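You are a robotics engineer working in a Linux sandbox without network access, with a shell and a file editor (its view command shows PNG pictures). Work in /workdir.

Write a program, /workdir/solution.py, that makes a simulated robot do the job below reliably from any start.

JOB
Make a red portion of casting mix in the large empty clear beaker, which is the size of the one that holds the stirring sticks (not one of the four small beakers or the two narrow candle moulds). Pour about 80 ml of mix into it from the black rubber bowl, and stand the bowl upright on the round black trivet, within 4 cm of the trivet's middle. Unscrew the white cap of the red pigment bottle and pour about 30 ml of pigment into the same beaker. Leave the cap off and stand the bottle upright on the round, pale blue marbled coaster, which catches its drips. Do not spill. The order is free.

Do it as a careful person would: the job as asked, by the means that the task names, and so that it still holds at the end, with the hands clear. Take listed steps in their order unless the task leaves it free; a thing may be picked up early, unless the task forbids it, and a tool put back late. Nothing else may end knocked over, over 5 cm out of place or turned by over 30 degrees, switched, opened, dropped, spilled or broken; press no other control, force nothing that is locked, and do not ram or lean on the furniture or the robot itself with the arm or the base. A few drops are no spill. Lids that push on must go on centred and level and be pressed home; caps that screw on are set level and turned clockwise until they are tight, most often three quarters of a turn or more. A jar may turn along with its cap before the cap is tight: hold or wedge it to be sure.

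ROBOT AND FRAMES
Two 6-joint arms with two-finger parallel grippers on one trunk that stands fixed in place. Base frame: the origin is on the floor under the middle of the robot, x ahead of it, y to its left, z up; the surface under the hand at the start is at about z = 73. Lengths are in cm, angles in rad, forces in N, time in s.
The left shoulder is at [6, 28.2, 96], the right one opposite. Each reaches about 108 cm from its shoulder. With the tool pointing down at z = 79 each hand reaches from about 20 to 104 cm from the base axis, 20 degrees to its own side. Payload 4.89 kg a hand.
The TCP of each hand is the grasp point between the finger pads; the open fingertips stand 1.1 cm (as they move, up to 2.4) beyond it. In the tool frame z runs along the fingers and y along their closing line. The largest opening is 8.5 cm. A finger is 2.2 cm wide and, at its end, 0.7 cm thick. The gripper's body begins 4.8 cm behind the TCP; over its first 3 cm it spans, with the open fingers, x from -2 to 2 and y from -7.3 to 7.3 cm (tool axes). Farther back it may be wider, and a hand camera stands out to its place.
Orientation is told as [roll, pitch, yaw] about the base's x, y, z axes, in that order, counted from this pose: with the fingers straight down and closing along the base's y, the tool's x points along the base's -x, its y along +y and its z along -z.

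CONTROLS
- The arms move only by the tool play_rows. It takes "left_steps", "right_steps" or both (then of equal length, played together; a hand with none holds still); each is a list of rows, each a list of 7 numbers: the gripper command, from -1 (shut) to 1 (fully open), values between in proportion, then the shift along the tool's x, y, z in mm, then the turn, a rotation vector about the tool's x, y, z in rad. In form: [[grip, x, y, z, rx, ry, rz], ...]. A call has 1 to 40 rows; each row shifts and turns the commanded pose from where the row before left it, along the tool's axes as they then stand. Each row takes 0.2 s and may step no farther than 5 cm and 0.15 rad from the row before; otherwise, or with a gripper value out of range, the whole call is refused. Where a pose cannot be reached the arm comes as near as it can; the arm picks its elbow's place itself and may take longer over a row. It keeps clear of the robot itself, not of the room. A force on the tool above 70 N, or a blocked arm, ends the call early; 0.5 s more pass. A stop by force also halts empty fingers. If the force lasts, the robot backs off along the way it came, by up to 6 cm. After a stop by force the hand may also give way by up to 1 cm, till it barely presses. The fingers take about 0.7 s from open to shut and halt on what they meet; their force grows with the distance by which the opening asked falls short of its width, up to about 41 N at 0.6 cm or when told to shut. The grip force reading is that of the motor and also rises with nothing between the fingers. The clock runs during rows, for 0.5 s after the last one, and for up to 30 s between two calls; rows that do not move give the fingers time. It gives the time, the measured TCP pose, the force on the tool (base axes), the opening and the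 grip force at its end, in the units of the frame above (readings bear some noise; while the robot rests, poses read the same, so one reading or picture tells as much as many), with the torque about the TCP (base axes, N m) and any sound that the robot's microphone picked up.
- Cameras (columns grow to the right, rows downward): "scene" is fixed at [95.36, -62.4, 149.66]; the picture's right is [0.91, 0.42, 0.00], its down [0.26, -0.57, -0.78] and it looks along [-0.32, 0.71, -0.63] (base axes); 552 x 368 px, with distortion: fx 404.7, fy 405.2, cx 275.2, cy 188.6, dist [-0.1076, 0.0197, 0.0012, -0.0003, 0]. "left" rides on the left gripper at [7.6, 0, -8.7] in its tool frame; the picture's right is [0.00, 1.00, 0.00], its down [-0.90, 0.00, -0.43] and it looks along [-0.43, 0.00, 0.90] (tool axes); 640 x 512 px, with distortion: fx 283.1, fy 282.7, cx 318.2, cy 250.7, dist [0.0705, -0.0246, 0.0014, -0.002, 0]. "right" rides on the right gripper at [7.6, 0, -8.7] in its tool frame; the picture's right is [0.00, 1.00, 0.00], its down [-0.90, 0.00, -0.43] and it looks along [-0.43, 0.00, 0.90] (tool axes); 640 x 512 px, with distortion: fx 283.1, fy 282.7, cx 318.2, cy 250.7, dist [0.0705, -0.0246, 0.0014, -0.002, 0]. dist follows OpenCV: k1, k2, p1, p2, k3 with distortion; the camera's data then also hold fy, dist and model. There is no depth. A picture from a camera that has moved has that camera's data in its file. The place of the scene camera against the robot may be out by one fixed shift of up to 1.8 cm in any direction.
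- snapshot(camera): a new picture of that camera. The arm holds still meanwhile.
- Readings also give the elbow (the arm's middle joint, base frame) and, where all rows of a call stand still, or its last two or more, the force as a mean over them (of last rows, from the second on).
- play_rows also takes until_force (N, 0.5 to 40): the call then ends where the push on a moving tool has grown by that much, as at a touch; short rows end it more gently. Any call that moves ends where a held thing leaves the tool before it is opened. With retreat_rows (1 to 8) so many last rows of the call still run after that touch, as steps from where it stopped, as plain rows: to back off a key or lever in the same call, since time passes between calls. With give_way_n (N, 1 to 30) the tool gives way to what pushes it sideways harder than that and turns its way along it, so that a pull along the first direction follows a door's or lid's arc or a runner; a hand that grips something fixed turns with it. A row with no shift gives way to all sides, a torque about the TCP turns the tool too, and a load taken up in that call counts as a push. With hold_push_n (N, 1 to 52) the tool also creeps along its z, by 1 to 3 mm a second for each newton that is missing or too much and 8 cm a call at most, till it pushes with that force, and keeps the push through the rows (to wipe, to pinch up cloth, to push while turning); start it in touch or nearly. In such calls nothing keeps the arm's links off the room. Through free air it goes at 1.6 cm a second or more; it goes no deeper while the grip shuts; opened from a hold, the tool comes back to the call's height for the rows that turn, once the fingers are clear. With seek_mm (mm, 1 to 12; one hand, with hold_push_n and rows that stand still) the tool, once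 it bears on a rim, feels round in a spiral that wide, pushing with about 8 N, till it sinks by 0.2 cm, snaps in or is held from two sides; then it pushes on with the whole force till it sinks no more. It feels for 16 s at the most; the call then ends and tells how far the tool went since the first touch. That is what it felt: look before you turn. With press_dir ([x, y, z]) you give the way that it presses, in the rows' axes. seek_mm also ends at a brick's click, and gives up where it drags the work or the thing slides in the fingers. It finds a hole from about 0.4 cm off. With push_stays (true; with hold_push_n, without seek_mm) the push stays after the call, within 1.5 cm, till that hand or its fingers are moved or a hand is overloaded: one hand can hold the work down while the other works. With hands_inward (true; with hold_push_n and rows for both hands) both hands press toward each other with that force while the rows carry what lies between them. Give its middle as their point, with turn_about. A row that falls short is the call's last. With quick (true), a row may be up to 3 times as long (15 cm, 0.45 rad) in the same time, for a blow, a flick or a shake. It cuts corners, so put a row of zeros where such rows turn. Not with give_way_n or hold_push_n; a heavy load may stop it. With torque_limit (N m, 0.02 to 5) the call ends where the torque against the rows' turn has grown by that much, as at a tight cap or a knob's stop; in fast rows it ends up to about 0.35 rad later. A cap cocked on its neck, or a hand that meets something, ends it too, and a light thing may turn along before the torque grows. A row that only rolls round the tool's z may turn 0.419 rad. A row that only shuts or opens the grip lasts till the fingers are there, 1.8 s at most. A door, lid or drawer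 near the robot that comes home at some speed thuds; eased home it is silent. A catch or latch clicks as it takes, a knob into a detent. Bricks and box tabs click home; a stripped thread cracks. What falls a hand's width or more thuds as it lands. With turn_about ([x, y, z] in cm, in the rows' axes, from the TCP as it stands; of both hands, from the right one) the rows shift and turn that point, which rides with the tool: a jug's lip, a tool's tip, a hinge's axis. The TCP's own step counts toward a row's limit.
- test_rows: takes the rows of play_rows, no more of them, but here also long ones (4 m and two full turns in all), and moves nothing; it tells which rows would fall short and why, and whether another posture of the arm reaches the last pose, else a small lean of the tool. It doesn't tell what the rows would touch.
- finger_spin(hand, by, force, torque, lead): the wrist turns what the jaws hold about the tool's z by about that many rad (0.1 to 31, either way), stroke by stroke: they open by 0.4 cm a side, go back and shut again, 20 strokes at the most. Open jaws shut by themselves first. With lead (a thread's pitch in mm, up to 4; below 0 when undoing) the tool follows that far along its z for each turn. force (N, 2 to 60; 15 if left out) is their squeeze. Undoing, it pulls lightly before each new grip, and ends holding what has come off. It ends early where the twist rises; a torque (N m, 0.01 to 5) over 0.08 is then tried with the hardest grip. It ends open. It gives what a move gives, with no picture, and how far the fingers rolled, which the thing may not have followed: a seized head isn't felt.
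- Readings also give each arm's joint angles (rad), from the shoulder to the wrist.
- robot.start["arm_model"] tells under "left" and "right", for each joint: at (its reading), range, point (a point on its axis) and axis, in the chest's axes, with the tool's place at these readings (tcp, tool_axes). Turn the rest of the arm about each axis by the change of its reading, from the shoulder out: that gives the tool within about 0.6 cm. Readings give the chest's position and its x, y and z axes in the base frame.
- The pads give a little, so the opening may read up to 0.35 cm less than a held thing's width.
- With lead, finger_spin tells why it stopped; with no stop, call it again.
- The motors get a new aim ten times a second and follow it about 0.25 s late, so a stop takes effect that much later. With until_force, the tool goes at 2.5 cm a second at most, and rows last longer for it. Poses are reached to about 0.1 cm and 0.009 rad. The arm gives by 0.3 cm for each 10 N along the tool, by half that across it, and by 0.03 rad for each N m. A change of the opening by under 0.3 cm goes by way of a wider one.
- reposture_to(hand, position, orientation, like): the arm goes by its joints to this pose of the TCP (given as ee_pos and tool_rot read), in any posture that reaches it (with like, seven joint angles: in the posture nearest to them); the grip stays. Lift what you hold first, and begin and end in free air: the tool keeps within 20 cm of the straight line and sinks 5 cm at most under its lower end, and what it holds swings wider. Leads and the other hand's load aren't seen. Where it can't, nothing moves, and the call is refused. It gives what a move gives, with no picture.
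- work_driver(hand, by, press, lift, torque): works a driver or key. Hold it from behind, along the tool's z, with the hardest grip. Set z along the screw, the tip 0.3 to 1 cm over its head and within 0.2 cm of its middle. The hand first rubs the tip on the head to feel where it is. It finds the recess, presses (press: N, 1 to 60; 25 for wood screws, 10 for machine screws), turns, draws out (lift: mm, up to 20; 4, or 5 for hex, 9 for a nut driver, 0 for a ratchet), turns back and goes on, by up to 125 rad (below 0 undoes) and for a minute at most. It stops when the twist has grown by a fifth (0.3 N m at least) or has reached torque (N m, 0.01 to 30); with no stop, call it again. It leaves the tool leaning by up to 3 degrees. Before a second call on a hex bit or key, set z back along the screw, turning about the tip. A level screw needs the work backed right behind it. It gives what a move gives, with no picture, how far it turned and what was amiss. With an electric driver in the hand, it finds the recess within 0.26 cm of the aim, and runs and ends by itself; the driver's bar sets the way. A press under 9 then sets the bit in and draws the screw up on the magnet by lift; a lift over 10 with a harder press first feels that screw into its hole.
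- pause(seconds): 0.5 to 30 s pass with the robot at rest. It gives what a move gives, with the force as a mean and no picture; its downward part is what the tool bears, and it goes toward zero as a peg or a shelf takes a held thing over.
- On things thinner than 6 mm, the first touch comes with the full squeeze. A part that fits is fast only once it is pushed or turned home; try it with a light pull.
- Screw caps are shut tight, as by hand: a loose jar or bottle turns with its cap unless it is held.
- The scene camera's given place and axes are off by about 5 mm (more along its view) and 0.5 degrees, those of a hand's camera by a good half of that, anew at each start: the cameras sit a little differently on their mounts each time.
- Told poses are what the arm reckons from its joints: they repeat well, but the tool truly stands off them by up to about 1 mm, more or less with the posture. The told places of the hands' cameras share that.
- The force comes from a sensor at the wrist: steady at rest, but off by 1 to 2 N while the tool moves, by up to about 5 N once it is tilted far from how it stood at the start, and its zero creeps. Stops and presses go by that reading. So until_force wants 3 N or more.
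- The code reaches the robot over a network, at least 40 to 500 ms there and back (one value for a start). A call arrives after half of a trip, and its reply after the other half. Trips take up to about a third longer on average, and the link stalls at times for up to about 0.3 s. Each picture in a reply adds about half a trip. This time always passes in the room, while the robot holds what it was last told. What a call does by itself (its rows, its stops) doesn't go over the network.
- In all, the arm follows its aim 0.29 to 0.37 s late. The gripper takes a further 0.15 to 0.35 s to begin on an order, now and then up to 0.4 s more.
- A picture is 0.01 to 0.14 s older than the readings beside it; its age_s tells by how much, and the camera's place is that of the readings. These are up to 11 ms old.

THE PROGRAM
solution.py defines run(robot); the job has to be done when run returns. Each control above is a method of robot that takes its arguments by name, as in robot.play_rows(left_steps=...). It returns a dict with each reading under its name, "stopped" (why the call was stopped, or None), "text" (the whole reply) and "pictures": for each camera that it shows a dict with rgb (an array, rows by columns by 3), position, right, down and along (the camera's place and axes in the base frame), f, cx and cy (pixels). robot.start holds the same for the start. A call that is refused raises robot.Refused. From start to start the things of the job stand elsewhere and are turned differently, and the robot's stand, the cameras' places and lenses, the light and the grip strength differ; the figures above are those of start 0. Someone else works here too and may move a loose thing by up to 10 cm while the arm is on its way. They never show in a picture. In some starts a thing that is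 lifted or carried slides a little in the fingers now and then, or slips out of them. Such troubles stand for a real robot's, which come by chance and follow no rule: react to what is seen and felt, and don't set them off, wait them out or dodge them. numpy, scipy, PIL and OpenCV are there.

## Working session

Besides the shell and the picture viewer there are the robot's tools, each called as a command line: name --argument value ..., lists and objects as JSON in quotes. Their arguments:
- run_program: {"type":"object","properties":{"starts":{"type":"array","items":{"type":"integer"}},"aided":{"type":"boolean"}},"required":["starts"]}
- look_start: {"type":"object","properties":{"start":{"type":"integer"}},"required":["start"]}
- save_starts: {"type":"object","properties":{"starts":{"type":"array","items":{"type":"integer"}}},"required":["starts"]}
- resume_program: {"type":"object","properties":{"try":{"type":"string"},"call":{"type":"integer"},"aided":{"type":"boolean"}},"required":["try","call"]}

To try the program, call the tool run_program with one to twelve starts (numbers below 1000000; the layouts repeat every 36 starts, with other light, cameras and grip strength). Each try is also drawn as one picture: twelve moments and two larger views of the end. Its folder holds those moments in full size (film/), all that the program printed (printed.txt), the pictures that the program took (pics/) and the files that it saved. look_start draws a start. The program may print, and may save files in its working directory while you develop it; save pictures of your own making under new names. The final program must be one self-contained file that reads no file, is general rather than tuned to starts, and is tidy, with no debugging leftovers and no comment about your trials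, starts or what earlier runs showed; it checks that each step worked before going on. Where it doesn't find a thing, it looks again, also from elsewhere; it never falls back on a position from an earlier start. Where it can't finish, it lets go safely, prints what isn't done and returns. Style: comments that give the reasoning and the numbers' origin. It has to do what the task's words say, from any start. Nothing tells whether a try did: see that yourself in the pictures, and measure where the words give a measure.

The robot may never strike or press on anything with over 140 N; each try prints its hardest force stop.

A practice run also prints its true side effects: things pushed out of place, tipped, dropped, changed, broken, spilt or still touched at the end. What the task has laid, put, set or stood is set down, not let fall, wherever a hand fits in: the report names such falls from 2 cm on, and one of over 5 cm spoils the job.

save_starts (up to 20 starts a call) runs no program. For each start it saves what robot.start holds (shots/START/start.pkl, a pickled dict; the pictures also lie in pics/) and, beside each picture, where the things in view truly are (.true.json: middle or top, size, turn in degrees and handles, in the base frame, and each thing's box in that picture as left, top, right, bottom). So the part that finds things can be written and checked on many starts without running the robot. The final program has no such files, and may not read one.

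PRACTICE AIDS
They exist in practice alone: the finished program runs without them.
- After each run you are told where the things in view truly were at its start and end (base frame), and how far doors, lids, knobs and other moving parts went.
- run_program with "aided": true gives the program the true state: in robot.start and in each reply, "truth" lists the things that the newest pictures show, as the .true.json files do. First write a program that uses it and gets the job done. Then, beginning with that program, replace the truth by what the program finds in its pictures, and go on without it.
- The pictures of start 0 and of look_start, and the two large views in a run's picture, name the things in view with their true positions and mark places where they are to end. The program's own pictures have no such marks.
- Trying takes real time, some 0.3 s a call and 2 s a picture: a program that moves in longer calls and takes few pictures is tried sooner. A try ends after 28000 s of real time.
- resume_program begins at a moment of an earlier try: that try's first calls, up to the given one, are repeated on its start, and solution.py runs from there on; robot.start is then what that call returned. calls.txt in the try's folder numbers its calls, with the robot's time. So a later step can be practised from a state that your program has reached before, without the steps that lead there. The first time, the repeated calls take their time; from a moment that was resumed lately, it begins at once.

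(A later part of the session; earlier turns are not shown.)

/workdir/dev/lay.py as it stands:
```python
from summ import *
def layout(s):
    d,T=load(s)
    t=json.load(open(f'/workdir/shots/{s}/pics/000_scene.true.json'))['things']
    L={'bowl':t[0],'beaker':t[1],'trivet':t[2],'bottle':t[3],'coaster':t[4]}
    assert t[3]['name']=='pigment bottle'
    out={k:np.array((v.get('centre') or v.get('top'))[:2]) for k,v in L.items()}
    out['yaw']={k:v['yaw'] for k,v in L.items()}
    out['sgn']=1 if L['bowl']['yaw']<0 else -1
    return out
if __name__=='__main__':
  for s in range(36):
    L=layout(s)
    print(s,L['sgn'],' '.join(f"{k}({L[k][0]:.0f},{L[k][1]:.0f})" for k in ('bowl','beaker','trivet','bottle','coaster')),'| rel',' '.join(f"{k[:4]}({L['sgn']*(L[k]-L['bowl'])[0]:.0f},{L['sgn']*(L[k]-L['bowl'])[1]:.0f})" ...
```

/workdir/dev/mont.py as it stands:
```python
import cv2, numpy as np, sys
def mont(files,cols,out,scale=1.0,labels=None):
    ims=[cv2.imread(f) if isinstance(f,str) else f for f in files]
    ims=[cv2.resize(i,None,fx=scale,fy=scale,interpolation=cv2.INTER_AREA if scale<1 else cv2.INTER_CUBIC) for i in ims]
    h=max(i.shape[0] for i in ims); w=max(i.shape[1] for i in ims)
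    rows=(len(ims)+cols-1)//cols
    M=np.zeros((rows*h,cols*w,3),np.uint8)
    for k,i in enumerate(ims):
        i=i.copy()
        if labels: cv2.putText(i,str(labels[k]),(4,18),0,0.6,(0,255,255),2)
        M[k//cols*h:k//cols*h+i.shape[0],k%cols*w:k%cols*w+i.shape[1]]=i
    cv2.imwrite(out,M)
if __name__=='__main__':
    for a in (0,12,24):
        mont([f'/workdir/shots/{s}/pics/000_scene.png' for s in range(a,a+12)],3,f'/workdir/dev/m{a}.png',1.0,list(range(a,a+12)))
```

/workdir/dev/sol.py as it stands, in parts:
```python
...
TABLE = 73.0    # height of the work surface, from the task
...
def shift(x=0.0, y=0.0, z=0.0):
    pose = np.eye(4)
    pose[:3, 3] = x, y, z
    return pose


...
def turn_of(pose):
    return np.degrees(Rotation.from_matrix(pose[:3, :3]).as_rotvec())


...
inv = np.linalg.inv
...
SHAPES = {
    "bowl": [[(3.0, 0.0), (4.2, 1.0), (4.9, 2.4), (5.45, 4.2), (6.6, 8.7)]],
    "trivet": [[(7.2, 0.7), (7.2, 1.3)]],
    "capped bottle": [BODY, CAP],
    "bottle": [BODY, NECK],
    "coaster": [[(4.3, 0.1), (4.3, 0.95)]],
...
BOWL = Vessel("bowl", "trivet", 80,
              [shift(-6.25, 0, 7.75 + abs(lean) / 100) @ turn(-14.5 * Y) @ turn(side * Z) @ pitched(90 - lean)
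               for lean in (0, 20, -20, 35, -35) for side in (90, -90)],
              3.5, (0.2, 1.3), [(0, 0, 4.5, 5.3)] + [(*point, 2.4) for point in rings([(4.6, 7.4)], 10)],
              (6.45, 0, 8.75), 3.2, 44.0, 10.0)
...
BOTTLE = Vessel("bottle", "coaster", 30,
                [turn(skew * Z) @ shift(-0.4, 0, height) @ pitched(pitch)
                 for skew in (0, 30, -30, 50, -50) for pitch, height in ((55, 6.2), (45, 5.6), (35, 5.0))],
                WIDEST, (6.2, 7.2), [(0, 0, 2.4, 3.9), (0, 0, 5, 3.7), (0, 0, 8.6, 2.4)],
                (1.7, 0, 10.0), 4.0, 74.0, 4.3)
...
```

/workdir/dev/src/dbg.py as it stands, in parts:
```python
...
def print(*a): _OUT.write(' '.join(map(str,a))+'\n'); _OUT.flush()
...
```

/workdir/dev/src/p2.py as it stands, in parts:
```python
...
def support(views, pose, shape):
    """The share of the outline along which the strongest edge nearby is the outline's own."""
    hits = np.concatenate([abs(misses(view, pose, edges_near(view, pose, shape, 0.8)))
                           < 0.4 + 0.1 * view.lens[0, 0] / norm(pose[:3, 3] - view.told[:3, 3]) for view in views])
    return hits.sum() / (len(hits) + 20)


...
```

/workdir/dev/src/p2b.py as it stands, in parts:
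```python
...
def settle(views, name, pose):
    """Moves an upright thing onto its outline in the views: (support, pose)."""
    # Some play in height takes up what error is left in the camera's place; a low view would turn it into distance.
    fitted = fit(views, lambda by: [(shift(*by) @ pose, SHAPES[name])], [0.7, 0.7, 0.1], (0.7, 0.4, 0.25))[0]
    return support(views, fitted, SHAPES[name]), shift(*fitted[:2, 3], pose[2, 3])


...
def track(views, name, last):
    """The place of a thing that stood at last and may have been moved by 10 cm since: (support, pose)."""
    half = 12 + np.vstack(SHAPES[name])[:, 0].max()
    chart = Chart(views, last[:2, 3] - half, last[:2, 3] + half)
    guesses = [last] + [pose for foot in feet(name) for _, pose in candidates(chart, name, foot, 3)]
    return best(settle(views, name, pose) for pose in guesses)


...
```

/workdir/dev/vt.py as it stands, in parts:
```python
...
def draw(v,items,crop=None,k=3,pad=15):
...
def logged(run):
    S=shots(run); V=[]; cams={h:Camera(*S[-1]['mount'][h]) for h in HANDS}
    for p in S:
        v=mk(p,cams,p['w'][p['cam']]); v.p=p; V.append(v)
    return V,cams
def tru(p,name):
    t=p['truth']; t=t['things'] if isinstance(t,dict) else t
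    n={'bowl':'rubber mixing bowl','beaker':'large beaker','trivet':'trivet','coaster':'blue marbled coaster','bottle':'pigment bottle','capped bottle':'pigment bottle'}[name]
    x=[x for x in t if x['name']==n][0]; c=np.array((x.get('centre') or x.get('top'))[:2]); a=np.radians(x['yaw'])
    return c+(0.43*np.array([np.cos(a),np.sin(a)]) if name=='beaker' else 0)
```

```bash
cd /workdir; ls runs runs/* | head -80; cat runs/009_start0/log.txt | cut -c1-260; cat dev/t22.py dev/pt.py dev/show.py dev/data.py
```

```text
runs:
003_start0
004_start0
005_start0
006_start0
007_start1
007_start10
007_start15
007_start2
007_start20
007_start22
007_start26
007_start29
007_start30
007_start31
007_start33
007_start8
008_start0
008_start4
009_start0
009_start29
009_start4

runs/003_start0:
calls.txt
film
film.png
pics
printed.txt
shots.pkl
solution.py

runs/004_start0:
calls.txt
film
film.png
pics
printed.txt
shots.pkl
solution.py

runs/005_start0:
calls.txt
film
film.png
pics
printed.txt
shots.pkl
solution.py

runs/006_start0:
calls.txt
film
film.png
pics
printed.txt
shots.pkl
solution.py

runs/007_start1:
calls.txt
film
film.png
pics
printed.txt
shots.pkl
solution.py

runs/007_start10:
calls.txt
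film
film.png
pics
printed.txt
shots.pkl
solution.py

runs/007_start15:
calls.txt
film
0 > survey ()
18   search ( trivet) -> P[45.62, -23.27, 73.0][0.0, 0.0, 0.0]
18   search ( bowl) -> P[82.19, -9.6, 75.9][0.0, 0.0, 0.0]
18   search ( capped bottle) -> P[77.01, 6.25, 73.0][0.0, 0.0, 0.0]
18   search ( coaster) -> P[94.32, 16.65, 73.0][0.0, 0.0, 0.0]
18   search ( beaker) -> P[46.43, 10.38, 73.0][0.0, 0.0, 0.0]
18   choose_grasp ( bowl P[45.62, -23.27, 74.0][0.0, 0.0, 0.0] True) -> (right P[-6.25, 0.0, 7.75][-119.6, 119.6, -15.2])
18 > pick ( right bowl P[-6.25, 0.0, 7.75][-119.6, 119.6, -15.2])
      pic 10 pick/relocate [('rubber', [82.2, -9.6, 80.3], 0), ('large ', [46.7, 10.5, 77.9], 0), ('trivet', [45.7, -23.3, 74.4], None), ('blue m', [94.3, 16.6, 73.5], 0), ('red pi', [77.0, 6.2, 82.5], 0), ([77.0, 6.2, 78.0], 0)]
32   track (() bowl P[82.19, -9.6, 75.9][0.0, 0.0, 0.0]) -> (0.71 P[82.16, -9.53, 75.9][0.0, 0.0, 0.0])
32   relocate ( right bowl) -> 0.08
38 > pour ( right)
      pic 11 pour/regauge [('rubber', [56.7, 16.3, 88.5], 1), ('large ', [46.7, 10.5, 77.9], 0), ('trivet', [45.7, -23.3, 74.4], None), ('blue m', [94.3, 16.6, 73.5], 0), ('red pi', [77.0, 6.2, 82.5], 0), ([77.0, 6.2, 78.0], 0)]
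46   regauge ( right) -> P[-6.29, -0.08, 7.71][-118.9, 119.8, -17.3]
      pic 12 pour/relocate [('rubber', [56.6, 16.3, 88.4], 0), ('large ', [46.7, 10.5, 77.9], 0), ('trivet', [45.7, -23.3, 74.4], None), ('blue m', [94.3, 16.6, 73.5], 0), ('red pi', [77.0, 6.2, 82.5], 0), ([77.0, 6.2, 78.0], 0)]
50   track (() beaker P[46.43, 10.38, 73.0][0.0, 0.0, 0.0]) -> (0.41 P[46.32, 10.27, 73.0][0.0, 0.0, 0.0])
50   relocate ( left beaker) -> 0.15
      pic 13 pour/relocate [('rubber', [56.6, 16.3, 88.4], 0), ('large ', [46.7, 10.5, 77.9], 0), ('trivet', [45.7, -23.3, 74.4], None), ('blue m', [94.3, 16.6, 73.5], 0), ('red pi', [77.0, 6.2, 82.5], 0), ([77.0, 6.2, 78.0], 0)]
52   track (() beaker P[46.32, 10.27, 73.0][0.0, 0.0, 0.0]) -> (0.50 P[46.54, 10.17, 73.0][0.0, 0.0, 0.0])
52   relocate ( left beaker) -> 0.24
      pic 14 serve/pour [('rubber', [54.1, 14.8, 86.5], 37), ('large ', [46.7, 10.5, 77.9], 0), ('trivet', [45.7, -23.3, 74.4], None), ('blue m', [94.3, 16.6, 73.5], 0), ('red pi', [77.0, 6.2, 82.5], 0), ('trivet', [45.7, -23.3, 73.7], 0), ([77.0, 6.2, 78.0], 
      pic 15 serve/pour [('rubber', [54.1, 14.8, 86.5], 37), ('large ', [46.7, 10.5, 77.9], 0), ('trivet', [45.7, -23.3, 74.4], None), ('blue m', [94.3, 16.6, 73.5], 0), ('red pi', [77.0, 6.2, 82.5], 0), ('trivet', [45.7, -23.3, 73.7], 0), ([77.0, 6.2, 78.0], 
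66   force ( right 2.50) -> [0.22, 0.5, -4.55]
      pic 16 serve/pour [('rubber', [54.2, 14.8, 87.3], 43), ('large ', [46.7, 10.5, 77.9], 0), ('trivet', [45.7, -23.3, 74.4], None), ('blue m', [94.3, 16.6, 73.5], 0), ('red pi', [77.0, 6.2, 82.5], 0), ('trivet', [45.7, -23.3, 73.7], 0), ([77.0, 6.2, 78.0], 
71   force ( right 2.50) -> [0.36, 0.52, -4.2]
      pic 17 serve/pour [('rubber', [54.0, 14.7, 87.7], 46), ('large ', [46.7, 10.5, 77.9], 0), ('trivet', [45.7, -23.3, 74.4], None), ('blue m', [94.3, 16.6, 73.5], 0), ('red pi', [77.0, 6.2, 82.5], 0), ('trivet', [45.7, -23.3, 73.7], 0), ([77.0, 6.2, 78.0], 
76   force ( right 2.50) -> [0.63, 0.56, -4.11]
      pic 18 serve/pour [('rubber', [54.0, 14.7, 88.1], 48), ('large ', [46.7, 10.5, 77.9], 0), ('trivet', [45.7, -23.3, 74.4], None), ('blue m', [94.3, 16.6, 73.5], 0), ('red pi', [77.0, 6.2, 82.5], 0), ('trivet', [45.7, -23.3, 73.7], 0), ([77.0, 6.2, 78.0], 
82   force ( right 2.50) -> [0.52, 0.83, -3.72]
      pic 19 serve/pour [('rubber', [53.9, 14.6, 88.2], 50), ('large ', [46.7, 10.5, 77.9], 0), ('trivet', [45.7, -23.3, 74.4], None), ('blue m', [94.3, 16.6, 73.5], 0), ('red pi', [77.0, 6.2, 82.5], 0), ('trivet', [45.7, -23.3, 73.7], 0), ([77.0, 6.2, 78.0], 
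87   force ( right 2.50) -> [0.37, 0.71, -3.34]
      pic 20 serve/pour [('rubber', [53.8, 14.6, 88.5], 51), ('large ', [46.7, 10.5, 77.9], 0), ('trivet', [45.7, -23.3, 74.4], None), ('blue m', [94.3, 16.6, 73.5], 0), ('red pi', [77.0, 6.2, 82.5], 0), ('trivet', [45.7, -23.3, 73.7], 0), ([77.0, 6.2, 78.0], 
      pic 21 serve/pour [('rubber', [53.8, 14.6, 88.5], 51), ('large ', [46.7, 10.5, 77.9], 0), ('trivet', [45.7, -23.3, 74.4], None), ('blue m', [94.3, 16.6, 73.5], 0), ('red pi', [77.0, 6.2, 82.5], 0), ('trivet', [45.7, -23.3, 73.7], 0), ([77.0, 6.2, 78.0], 
92   force ( right 1.50) -> [0.5, 0.25, -3.11]
      pic 22 serve/pour [('rubber', [54.2, 14.8, 86.6], 37), ('large ', [46.7, 10.5, 77.9], 0), ('trivet', [45.7, -23.3, 74.4], None), ('blue m', [94.3, 16.6, 73.5], 0), ('red pi', [77.0, 6.2, 82.5], 0), ('trivet', [45.7, -23.3, 73.7], 0), ([77.0, 6.2, 78.0], 
100 > put ( right trivet)
      pic 23 put/relocate [('rubber', [44.7, -21.5, 87.7], 1), ('large ', [46.7, 10.5, 77.9], 0), ('trivet', [45.7, -23.3, 74.4], None), ('blue m', [94.3, 16.6, 73.5], 0), ('trivet', [45.7, -23.3, 73.7], 0), ('red pi', [77.0, 6.2, 82.5], 0), ([77.0, 6.2, 78.0]
105   track (() trivet P[45.62, -23.27, 73.0][0.0, 0.0, 0.0]) -> (0.59 P[45.63, -23.28, 73.0][0.0, 0.0, 0.0])
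105   relocate ( right trivet) -> 0.02
      pic 24 put/regauge [('rubber', [44.7, -21.5, 87.7], 1), ('large ', [46.7, 10.5, 77.9], 0), ('trivet', [45.7, -23.3, 74.4], None), ('blue m', [94.3, 16.6, 73.5], 0), ('trivet', [45.7, -23.3, 73.7], 0), ('red pi', [77.0, 6.2, 82.5], 0), ([77.0, 6.2, 78.0],
105   regauge ( right) -> P[-6.23, -0.02, 7.67][-118.9, 119.6, -17.2]
      STOP stopped in row 9 (right hand): the force on the tool changed by as much as was asked; the commanded pose now lies on the row's line, as far along as the tool got ['[45.05, 50.01, 106.92]', '[43.47, -17.43, 82.25]']
      pic 25 put/relocate [('rubber', [45.5, -23.4, 78.8], 0), ('large ', [46.7, 10.5, 77.9], 0), ('trivet', [45.7, -23.3, 74.4], None), ('blue m', [94.3, 16.6, 73.5], 0), ('trivet', [45.7, -23.3, 73.7], 0), ('red pi', [77.0, 6.2, 82.5], 0), ([77.0, 6.2, 78.0]
114   track (() bowl P[45.63, -23.28, 74.3][0.0, 0.0, -70.0]) -> (0.76 P[45.47, -23.39, 74.3][0.0, 0.0, -70.0])
114   relocate ( right bowl) -> 0.19
114 > uncap ()
      pic 26 uncap/relocate [('rubber', [45.5, -23.4, 78.8], 0), ('large ', [46.7, 10.5, 77.9], 0), ('trivet', [45.7, -23.3, 74.4], None), ('blue m', [94.3, 16.6, 73.5], 0), ('red pi', [77.0, 6.2, 82.5], 0), ([77.0, 6.2, 78.0], 0)]
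124   track (() capped bottle P[77.01, 6.25, 73.0][0.0, 0.0, 0.0]) -> (0.76 P[77.04, 6.15, 73.0][0.0, 0.0, 0.0])
124   relocate ( left capped bottle) -> 0.10
      pic 27 run/uncap [('rubber', [45.5, -23.4, 78.8], 0), ('large ', [46.7, 10.5, 77.9], 0), ('trivet', [45.7, -23.3, 74.4], None), ('blue m', [94.3, 16.6, 73.5], 0), ('red pi', [77.0, 6.2, 82.5], 0), ([77.0, 6.2, 78.0], 0)]
138   force ( right) -> [0.36, 0.02, 0.44]
144   force ( right) -> [0.11, 1.48, -6.34]
154   force ( right) -> [0.67, 0.23, -6.89]
166   force ( right) -> [0.26, 3.09, -4.72]
177   force ( right) -> [-0.01, 2.58, -5.16]
188   force ( right) -> [-0.32, 1.74, -0.69]
      pic 28 run/uncap [('rubber', [45.5, -23.4, 78.8], 0), ('large ', [46.7, 10.5, 77.9], 0), ('trivet', [45.7, -23.3, 74.4], None), ('blue m', [94.3, 16.6, 73.5], 0), ('red pi', [77.1, 6.0, 94.8], 0), ([77.0, 6.2, 78.0], 0)]
      STOP stopped in row 11 (right hand): the force on the tool changed by as much as was asked; the commanded pose now lies on the row's line, as far along as the tool got ['[77.35, 6.58, 77.83]', '[57.04, -9.08, 75.24]']
208   choose_grasp ( bottle P[94.32, 16.65, 74.0][0.0, 0.0, 0.0] True) -> (left P[-0.4, 0.0, 5.6][0.0, 135.0, 0.0])
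208 > pick ( left bottle P[-0.4, 0.0, 5.6][0.0, 135.0, 0.0])
      pic 29 pick/relocate [('rubber', [45.5, -23.4, 78.8], 0), ('large ', [46.7, 10.5, 77.9], 0), ('trivet', [45.7, -23.3, 74.4], None), ('blue m', [94.3, 16.6, 73.5], 0), ('red pi', [57.0, -9.0, 73.8], 0), ([77.0, 6.2, 78.0], 0)]
211   track (() bottle P[77.04, 6.15, 73.0][0.0, 0.0, 0.0]) -> (0.72 P[77.06, 6.16, 73.0][0.0, 0.0, 0.0])
211   relocate ( left bottle) -> 0.03
219 > pour ( left)
      pic 30 pour/regauge [('rubber', [45.5, -23.4, 78.8], 0), ('large ', [46.7, 10.5, 77.9], 0), ('trivet', [45.7, -23.3, 74.4], None), ('blue m', [94.3, 16.6, 73.5], 0), ('red pi', [57.0, -9.0, 73.8], 0), ('trivet', [45.7, -23.3, 73.7], 0), ([40.1, 8.5, 88.6
226   regauge ( left) -> P[-0.1, -0.09, 5.45][0.9, 138.8, 0.8]
      pic 31 pour/relocate [('rubber', [45.5, -23.4, 78.8], 0), ('large ', [46.7, 10.5, 77.9], 0), ('trivet', [45.7, -23.3, 74.4], None), ('blue m', [94.3, 16.6, 73.5], 0), ('red pi', [57.0, -9.0, 73.8], 0), ('trivet', [45.7, -23.3, 73.7], 0), ([40.1, 8.5, 88.
232   track (() beaker P[46.54, 10.17, 73.0][0.0, 0.0, 0.0]) -> (0.79 P[46.33, 10.11, 73.0][0.0, 0.0, 0.0])
232   relocate ( right beaker) -> 0.22
      pic 32 pour/relocate [('rubber', [45.5, -23.4, 78.8], 0), ('large ', [46.7, 10.5, 77.9], 0), ('trivet', [45.7, -23.3, 74.4], None), ('blue m', [94.3, 16.6, 73.5], 0), ('red pi', [57.0, -9.0, 73.8], 0), ('trivet', [45.7, -23.3, 73.7], 0), ([40.1, 8.5, 88.
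234   track (() beaker P[46.33, 10.11, 73.0][0.0, 0.0, 0.0]) -> (0.63 P[46.13, 10.28, 73.0][0.0, 0.0, 0.0])
234   relocate ( right beaker) -> 0.26
      pic 33 serve/pour [('rubber', [45.5, -23.4, 78.8], 0), ('large ', [46.7, 10.5, 77.9], 0), ('trivet', [45.7, -23.3, 74.4], None), ('blue m', [94.3, 16.6, 73.5], 0), ('red pi', [57.0, -9.0, 73.8], 0), ('trivet', [45.7, -23.3, 73.7], 0), ([40.0, 8.5, 86.1],
      pic 34 serve/pour [('rubber', [45.5, -23.4, 78.8], 0), ('large ', [46.7, 10.5, 77.9], 0), ('trivet', [45.7, -23.3, 74.4], None), ('blue m', [94.3, 16.6, 73.5], 0), ('red pi', [57.0, -9.0, 73.8], 0), ('trivet', [45.7, -23.3, 73.7], 0), ([40.0, 8.5, 86.1],
249   force ( left 2.50) -> [-0.17, -0.94, -2.93]
      pic 35 serve/pour [('rubber', [45.5, -23.4, 78.8], 0), ('large ', [46.7, 10.5, 77.9], 0), ('trivet', [45.7, -23.3, 74.4], None), ('blue m', [94.3, 16.6, 73.5], 0), ('red pi', [57.0, -9.0, 73.8], 0), ('trivet', [45.7, -23.3, 73.7], 0), ([39.9, 8.6, 86.8],
255   force ( left 2.50) -> [-0.24, -0.86, -2.67]
      pic 36 serve/pour [('rubber', [45.5, -23.4, 78.8], 0), ('large ', [46.7, 10.5, 77.9], 0), ('trivet', [45.7, -23.3, 74.4], None), ('blue m', [94.3, 16.6, 73.5], 0), ('red pi', [57.0, -9.0, 73.8], 0), ('trivet', [45.7, -23.3, 73.7], 0), ([39.9, 8.5, 86.9],
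260   force ( left 2.50) -> [-0.23, -1.05, -3.08]
      pic 37 serve/pour [('rubber', [45.5, -23.4, 78.8], 0), ('large ', [46.7, 10.5, 77.9], 0), ('trivet', [45.7, -23.3, 74.4], None), ('blue m', [94.3, 16.6, 73.5], 0), ('red pi', [57.0, -9.0, 73.8], 0), ('trivet', [45.7, -23.3, 73.7], 0), ([40.0, 8.5, 87.2],
265   force ( left 2.50) -> [-0.2, -1.25, -2.56]
      pic 38 serve/pour [('rubber', [45.5, -23.4, 78.8], 0), ('large ', [46.7, 10.5, 77.9], 0), ('trivet', [45.7, -23.3, 74.4], None), ('blue m', [94.3, 16.6, 73.5], 0), ('red pi', [57.0, -9.0, 73.8], 0), ('trivet', [45.7, -23.3, 73.7], 0), ([39.9, 8.6, 87.3],
270   force ( left 2.50) -> [-0.33, -1.21, -2.37]
      pic 39 serve/pour [('rubber', [45.5, -23.4, 78.8], 0), ('large ', [46.7, 10.5, 77.9], 0), ('trivet', [45.7, -23.3, 74.4], None), ('blue m', [94.3, 16.6, 73.5], 0), ('red pi', [57.0, -9.0, 73.8], 0), ('trivet', [45.7, -23.3, 73.7], 0), ([40.0, 8.5, 87.4],
      pic 40 serve/pour [('rubber', [45.5, -23.4, 78.8], 0), ('large ', [46.7, 10.5, 77.9], 0), ('trivet', [45.7, -23.3, 74.4], None), ('blue m', [94.3, 16.6, 73.5], 0), ('red pi', [57.0, -9.0, 73.8], 0), ('trivet', [45.7, -23.3, 73.7], 0), ([40.0, 8.5, 87.4],
274   force ( left 1.50) -> [-0.14, -0.65, -1.68]
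      pic 41 serve/pour [('rubber', [45.5, -23.4, 78.8], 0), ('large ', [46.7, 10.5, 77.9], 0), ('trivet', [45.7, -23.3, 74.4], None), ('blue m', [94.3, 16.6, 73.5], 0), ('red pi', [57.0, -9.0, 73.8], 0), ('trivet', [45.7, -23.3, 73.7], 0), ([39.9, 8.5, 86.2],
286 > put ( left coaster)
      pic 42 put/relocate [('rubber', [45.5, -23.4, 78.8], 0), ('large ', [46.7, 10.5, 77.9], 0), ('trivet', [45.7, -23.3, 74.4], None), ('blue m', [94.3, 16.6, 73.5], 0), ([92.7, 16.1, 87.8], 4)]
293   track (() coaster P[94.32, 16.65, 73.0][0.0, 0.0, 0.0]) -> (0.66 P[94.4, 16.69, 73.0][0.0, 0.0, 0.0])
293   relocate ( left coaster) -> 0.09
      pic 43 put/regauge [('rubber', [45.5, -23.4, 78.8], 0), ('large ', [46.7, 10.5, 77.9], 0), ('trivet', [45.7, -23.3, 74.4], None), ('blue m', [94.3, 16.6, 73.5], 0), ([92.7, 16.1, 87.8], 4)]
293   regauge ( left) -> P[-0.0, -0.14, 5.44][1.5, 141.3, 1.0]
      STOP stopped in row 8 (left hand): the force on the tool changed by as much as was asked; the commanded pose now lies on the row's line, as far along as the tool got ['[94.42, 16.56, 79.96]', '[44.76, -50.03, 106.87]']
      pic 44 put/relocate [('rubber', [45.5, -23.4, 78.8], 0), ('large ', [46.7, 10.5, 77.9], 0), ('trivet', [45.7, -23.3, 74.4], None), ('blue m', [94.3, 16.6, 73.5], 0), ([94.1, 16.6, 79.0], 0)]
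302   track (() bottle P[94.4, 16.69, 73.95][0.0, 0.0, 20.0]) -> (0.70 P[94.22, 16.65, 73.95][0.0, 0.0, 20.0])
302   relocate ( left bottle) -> 0.19
END 306.7
from vt import *
for r in sys.argv[1:]:
    V,cams=logged(r); txt=''
    for i,v in enumerate(V):
        if v.p['tag'].endswith('serve/pour') and v.p['cam'] not in v.p['held']:
            txt+=' %d:%.0f(%.1f,%d)'%(i,*read_level(v,v.p['places']['beaker']))
    print(r,txt)
    for i,v in enumerate(V):
        t=v.p['tag']
        if t.endswith('relocate'):
            n={'uncap':'capped bottle','pour':'beaker'}.get(t.split('/')[0])
            if n:
                sh,P=track([v],n,shift(*tru(v.p,n)+[4,3],TABLE)); print('  ',i,n,round(sh,2),(P[:2,3]-tru(v.p,n)).round(2))
        for h,(n,g) in v.p['held'].items():
          if n=='bottle':
            tool=v.p['TL'] if h=='left' else v.p['TR']; g=BOTTLE.grasps[1]
            if v.p['cam']==h:
              for vs in ([v],)+(([v,V[i-1]],) if t=='serve/pour' else ()):
                Q=fit(vs,lambda by: [(tool @ shift(*by[:3]) @ turn(by[3:]) @ inv(g), SHAPES[n])],[0.5, 0.15, 0.5, 3, 5, 3], (1.0, 0.6, 0.3, 0.15))[0]
                D=inv(tool)@Q@g; print('  inhand',i,len(vs),D[:3,3].round(2),turn_of(D).round(1),round(support(vs,Q,SHAPES[n]),2))
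                if i==30: cv2.imwrite('m.png',np.hstack([draw(v,[(Q,SHAPES[n])],600)]))
import time,sys
for f in ('p1','p2','p3'): exec(open(f'/workdir/dev/src/{f}.py').read())
from data import truth
CL=[(0,0,8.5,3),(-9,0,7,3),(6,-16.2,6.5,14),(-10.2,31.1,3.4,10.3),(-9.7,41.1,3.4,10.3),(-12.2,50.4,3,7.4),(-2.3,49.4,3,7.4),(-11.1,58.4,3,7.4),(-1.7,57.9,3,7.4),(-7.7,-33.9,5.5,14.5),(-.7,-46.4,3,10),(-11,-45,3,10),(11.3,-43.4,3.5,11),(23,56.5,13,20)]
def world(s,rng=None):
    T=truth(s); P=Planner()
    P.clutter=[(*(T['bowl']+T['sgn']*np.array(c[:2])),c[2],TABLE+c[3]) for c in CL]
    for n in ('bowl','beaker','trivet','capped bottle','coaster'): P.places[n]=shift(*T[n.split()[-1]],TABLE+2.9*(n=='bowl'))
    return P
if __name__=='__main__':
    print(solve_arm('right',shift(76.5,6,77.8)@turn(20*Z)@pitched(35))[0].round(3), solve_arm('left',shift(36,20,105)@turn(-25*Z)@pitched(90))[0].round(3))
    def choose(P,v):
        out=[]
        for k,g in enumerate(v.grasps):
            for h in HANDS:
                a=P.stand(h,v,g,P.places[v.name])[0]; b=P.stand(h,v,g,shift(z=1.2)@P.places[v.rest],(v.rest,))[0] if a>0 else -9
                c=P.pouring(h,v,g)[0] if b>0 else -9
                out.append((min(a,b,c),h[0],k,round(a,1),round(b,1),round(c,1)))
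            if best(out)[0]>2.5: break
        return ' '.join(map(str,best(out)[1:]))
    for s in range(36):
        P=world(s); t=time.time(); txt=f'{s} bowl '+choose(P,BOWL)
        for k in range(2):
            txt+=' || cap '+str([round(float(P.uncapping(h,P.places['capped bottle'])[0]),1) for h in HANDS])
            P.places['bottle']=P.places.pop('capped bottle'); txt+=' bottle '+choose(P,BOTTLE); P.places['capped bottle']=P.places.pop('bottle')
            P.places['bowl']=shift(z=1.4)@P.places['trivet']
        print(txt,round(time.time()-t,1))
import pickle,sys,cv2,glob
from mont import mont
def shots(run):
    return pickle.load(open(glob.glob(f'/workdir/runs/{run}*/shots.pkl')[0],'rb'))
if __name__=='__main__':
    S=shots(sys.argv[1]); idx=eval(sys.argv[2]) if len(sys.argv)>2 else range(len(S))
    cols=int(sys.argv[3]) if len(sys.argv)>3 else 3
    sc=float(sys.argv[4]) if len(sys.argv)>4 else 1
    mont([S[i]['rgb'][...,::-1].copy() for i in idx],cols,'/workdir/dev/m.png',sc,[f"{i} {S[i].get('tag')}" for i in idx])
import pickle,glob,numpy as np,json
from lay import layout
from summ import load
SURV=[1,2,8,10,15,20,22,26,29,30,31,33]
def survey(s):
    return pickle.load(open(f'/workdir/runs/007_start{s}/shots.pkl','rb'))
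def truth(s):
    L=layout(s%36); a=np.radians(L['yaw']['beaker']); L['beaker']=L['beaker']+0.43*np.array([np.cos(a),np.sin(a)]); return L
```

View /workdir/start0/pics/000_scene.png

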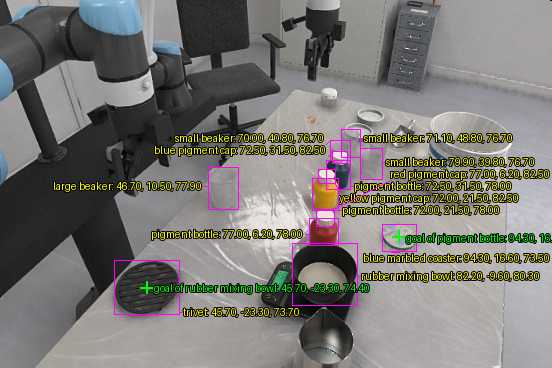

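```bash
cd /workdir/dev; cat > t23.py <<'E'
from vt import *
ims=[]
for r in ('009_start0','009_start4','009_start29'):
    V,cams=logged(r)
    for i,v in enumerate(V):
        if v.p['tag']=='uncap/relocate':
            n='capped bottle'; T=shift(*tru(v.p,n),TABLE)
            sh,P=track([v],n,T); s2,P2=settle([v],n,T)
            print(r,i,round(support([v],T,SHAPES[n]),2),round(sh,2),(P-T)[:2,3].round(2),round(s2,2),(P2-T)[:2,3].round(2), (v.told[:3,3]-T[:3,3]).round(1))
            ims+=[draw(v,[(T,SHAPES[n])]),draw(V[i+1],[(shift(*tru(V[i+1].p,n),TABLE),SHAPES[n])])]
    print({h:(c.mount[:3,3].round(2),turn_of(c.mount).round(2)) for h,c in cams.items()})
mont(ims[::2]+ims[1::2],3,'m.png',1)
E
python3 t23.py
```

```text
009_start0 26 0.7 0.84 [ 0.01 -0.07] 0.84 [ 0.01 -0.07] [ 8.9 10.7 11.6]
{'left': (array([-0.14, -0.16,  0.39]), array([-0.07, -0.35,  0.37])), 'right': (array([-0.03,  0.2 , -0.11]), array([-0.03, -0.26, -0.31]))}
009_start4 26 0.16 0.59 [-0.15 -0.07] 0.59 [-0.15 -0.07] [-9.  10.6 11.6]
009_start4 27 0.35 0.61 [-0.11 -0.13] 0.61 [-0.11 -0.13] [-14.7   5.7  11.5]
{'left': (array([ 0.22,  0.25, -0.16]), array([-0.14,  0.48, -0.18])), 'right': (array([-0.18,  0.07, -0.52]), array([-0.1 , -0.18,  0.33]))}
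009_start29 26 0.51 0.54 [-0.02 -0.05] 0.54 [-0.02 -0.05] [ 2.4 13.7 11.3]
{'left': (array([-0.2 , -0.06,  0.18]), array([0.13, 0.38, 0.07])), 'right': (array([-0.37,  0.07, -0.2 ]), array([-0.05, -0.08,  0.08]))}
```

View /workdir/dev/m.png

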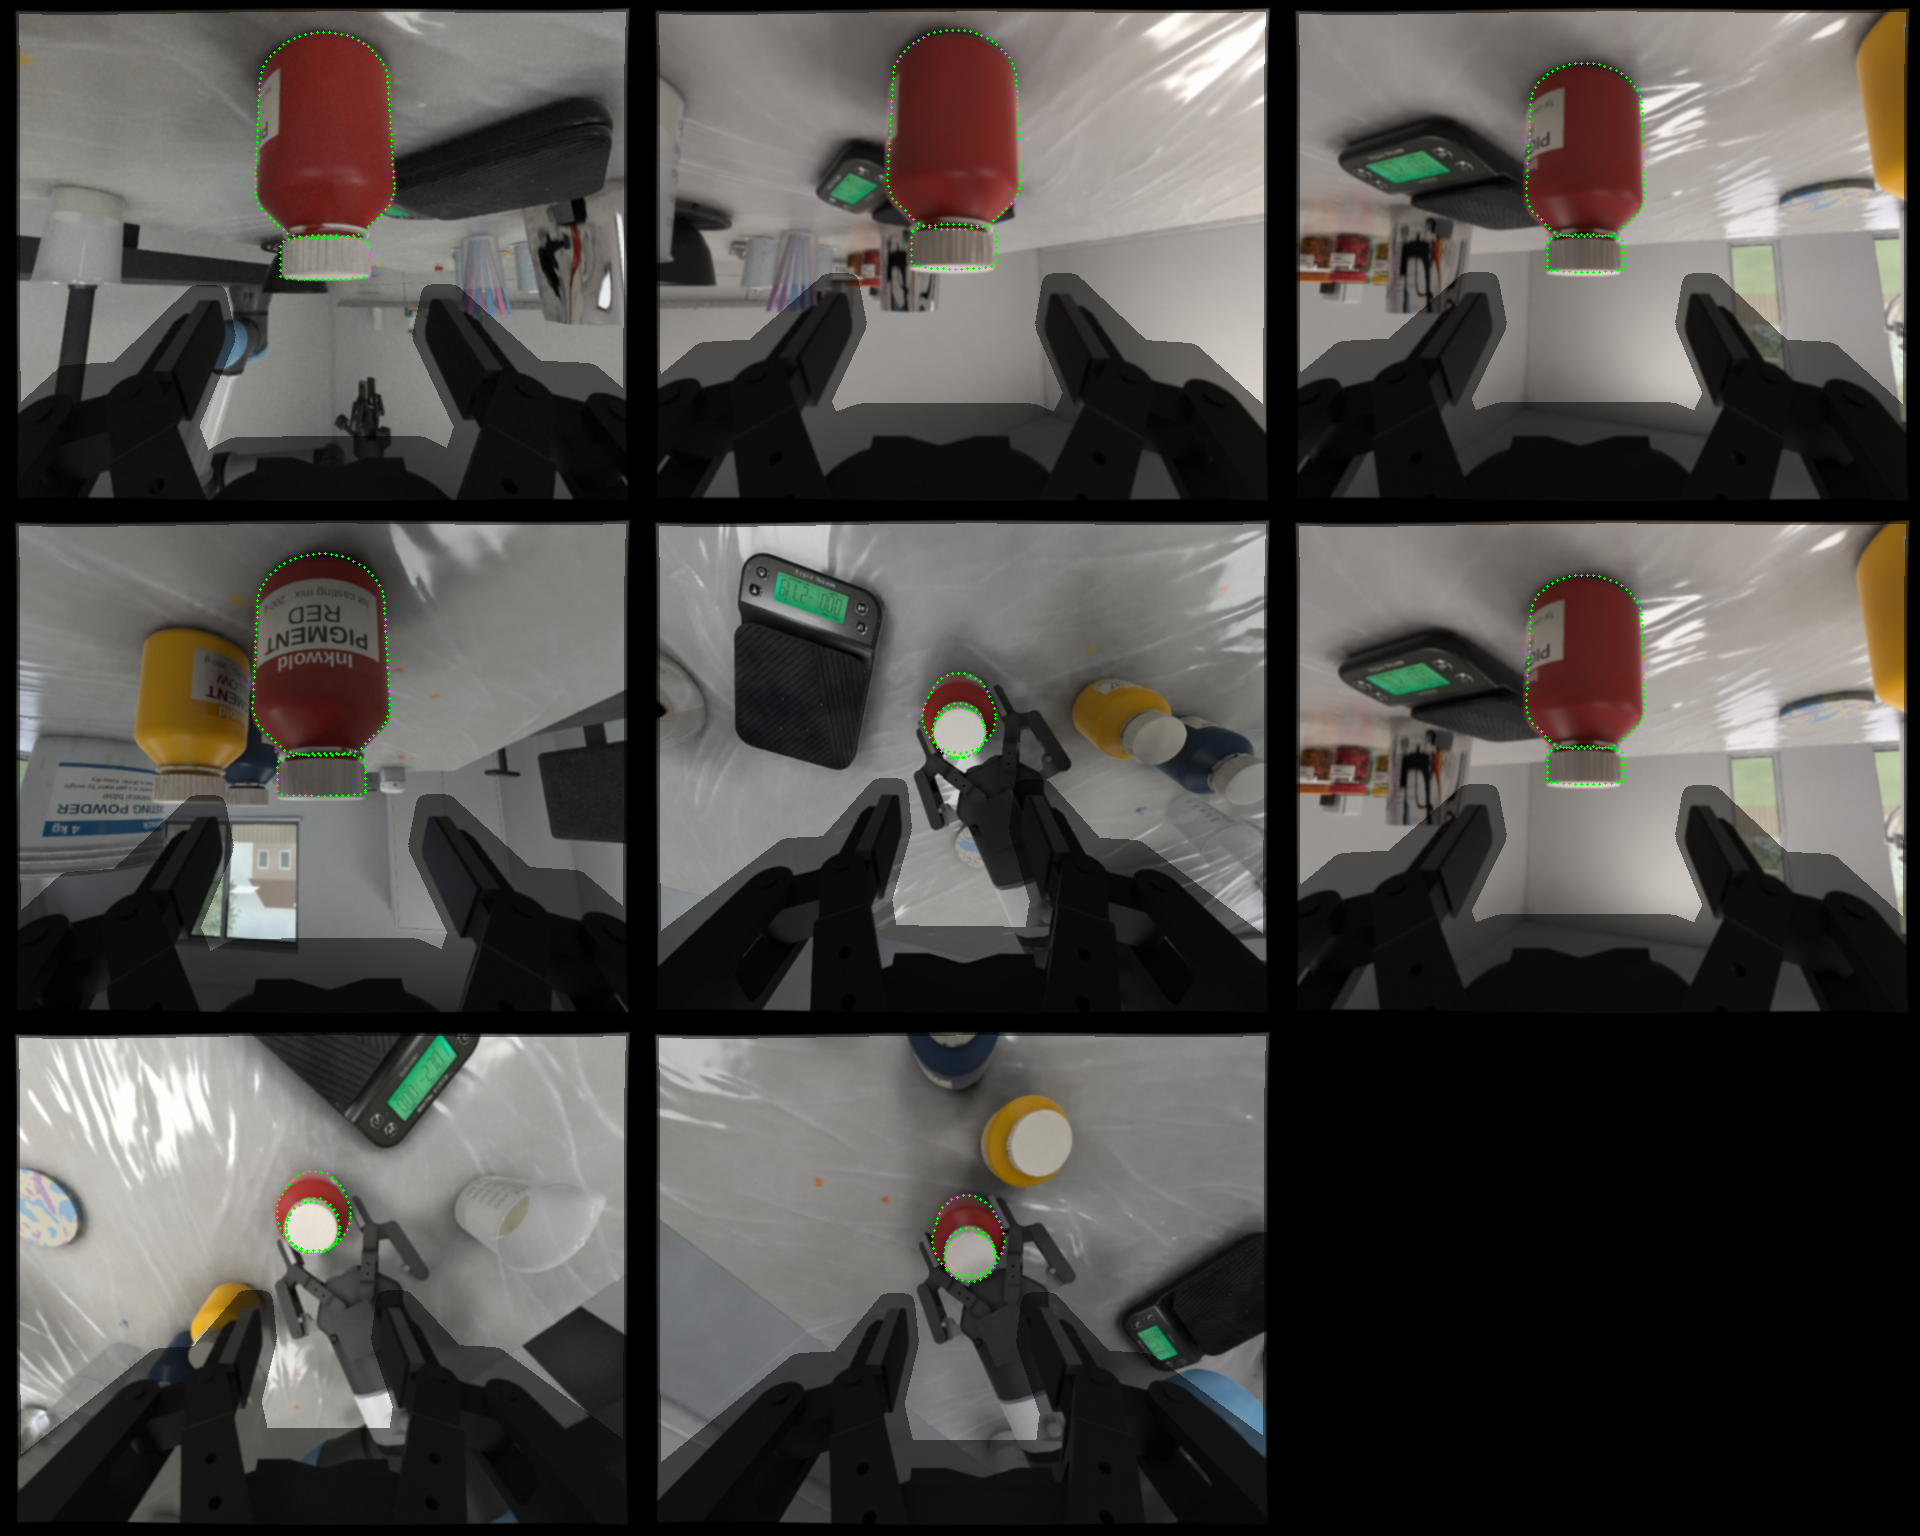

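```bash
cd /workdir/dev; cp -r src src_v1; cat > t24.py <<'E'
from vt import *
V,cams=logged('009_start0'); ims=[]
for i in (11,21,30,40,43,41):
    v=V[i]; (h,(n,g)),=v.p['held'].items(); g=BOTTLE.grasps[1] if n=='bottle' else BOWL.grasps[0]
    tool=v.p['TL'] if h=='left' else v.p['TR']; P=tool@inv(g)
    ims.append(draw(v,[(P,SHAPES[n])])); print(i,support([v],P,SHAPES[n]))
mont(ims,3,'m.png',1)
E
python3 t24.py; grep -n "" ../runs/009_start0/calls.txt | sed -n '128,150p' | cut -c1-110
```

```text
11 0.18556701030927836
21 0.2930591259640103
30 0.5613382899628253
40 0.45149253731343286
43 0.5724907063197026
41 0.39090909090909093
128:128 260.0 s snapshot
129:129 261.8 s play_rows
130:130 264.8 s pause
131:131 264.9 s snapshot
132:132 266.6 s play_rows
133:133 269.7 s pause
134:134 269.8 s snapshot
135:135 269.9 s snapshot
136:136 272.5 s play_rows
137:137 274.5 s pause
138:138 274.6 s snapshot
139:139 280.4 s play_rows
140:140 286.3 s play_rows
141:141 292.8 s play_rows
142:142 292.9 s snapshot
143:143 293.1 s snapshot
144:144 295.6 s play_rows
145:145 297.9 s play_rows
146:146 299.4 s play_rows
147:147 301.9 s play_rows
148:148 302.0 s snapshot
149:149 306.7 s play_rows
```

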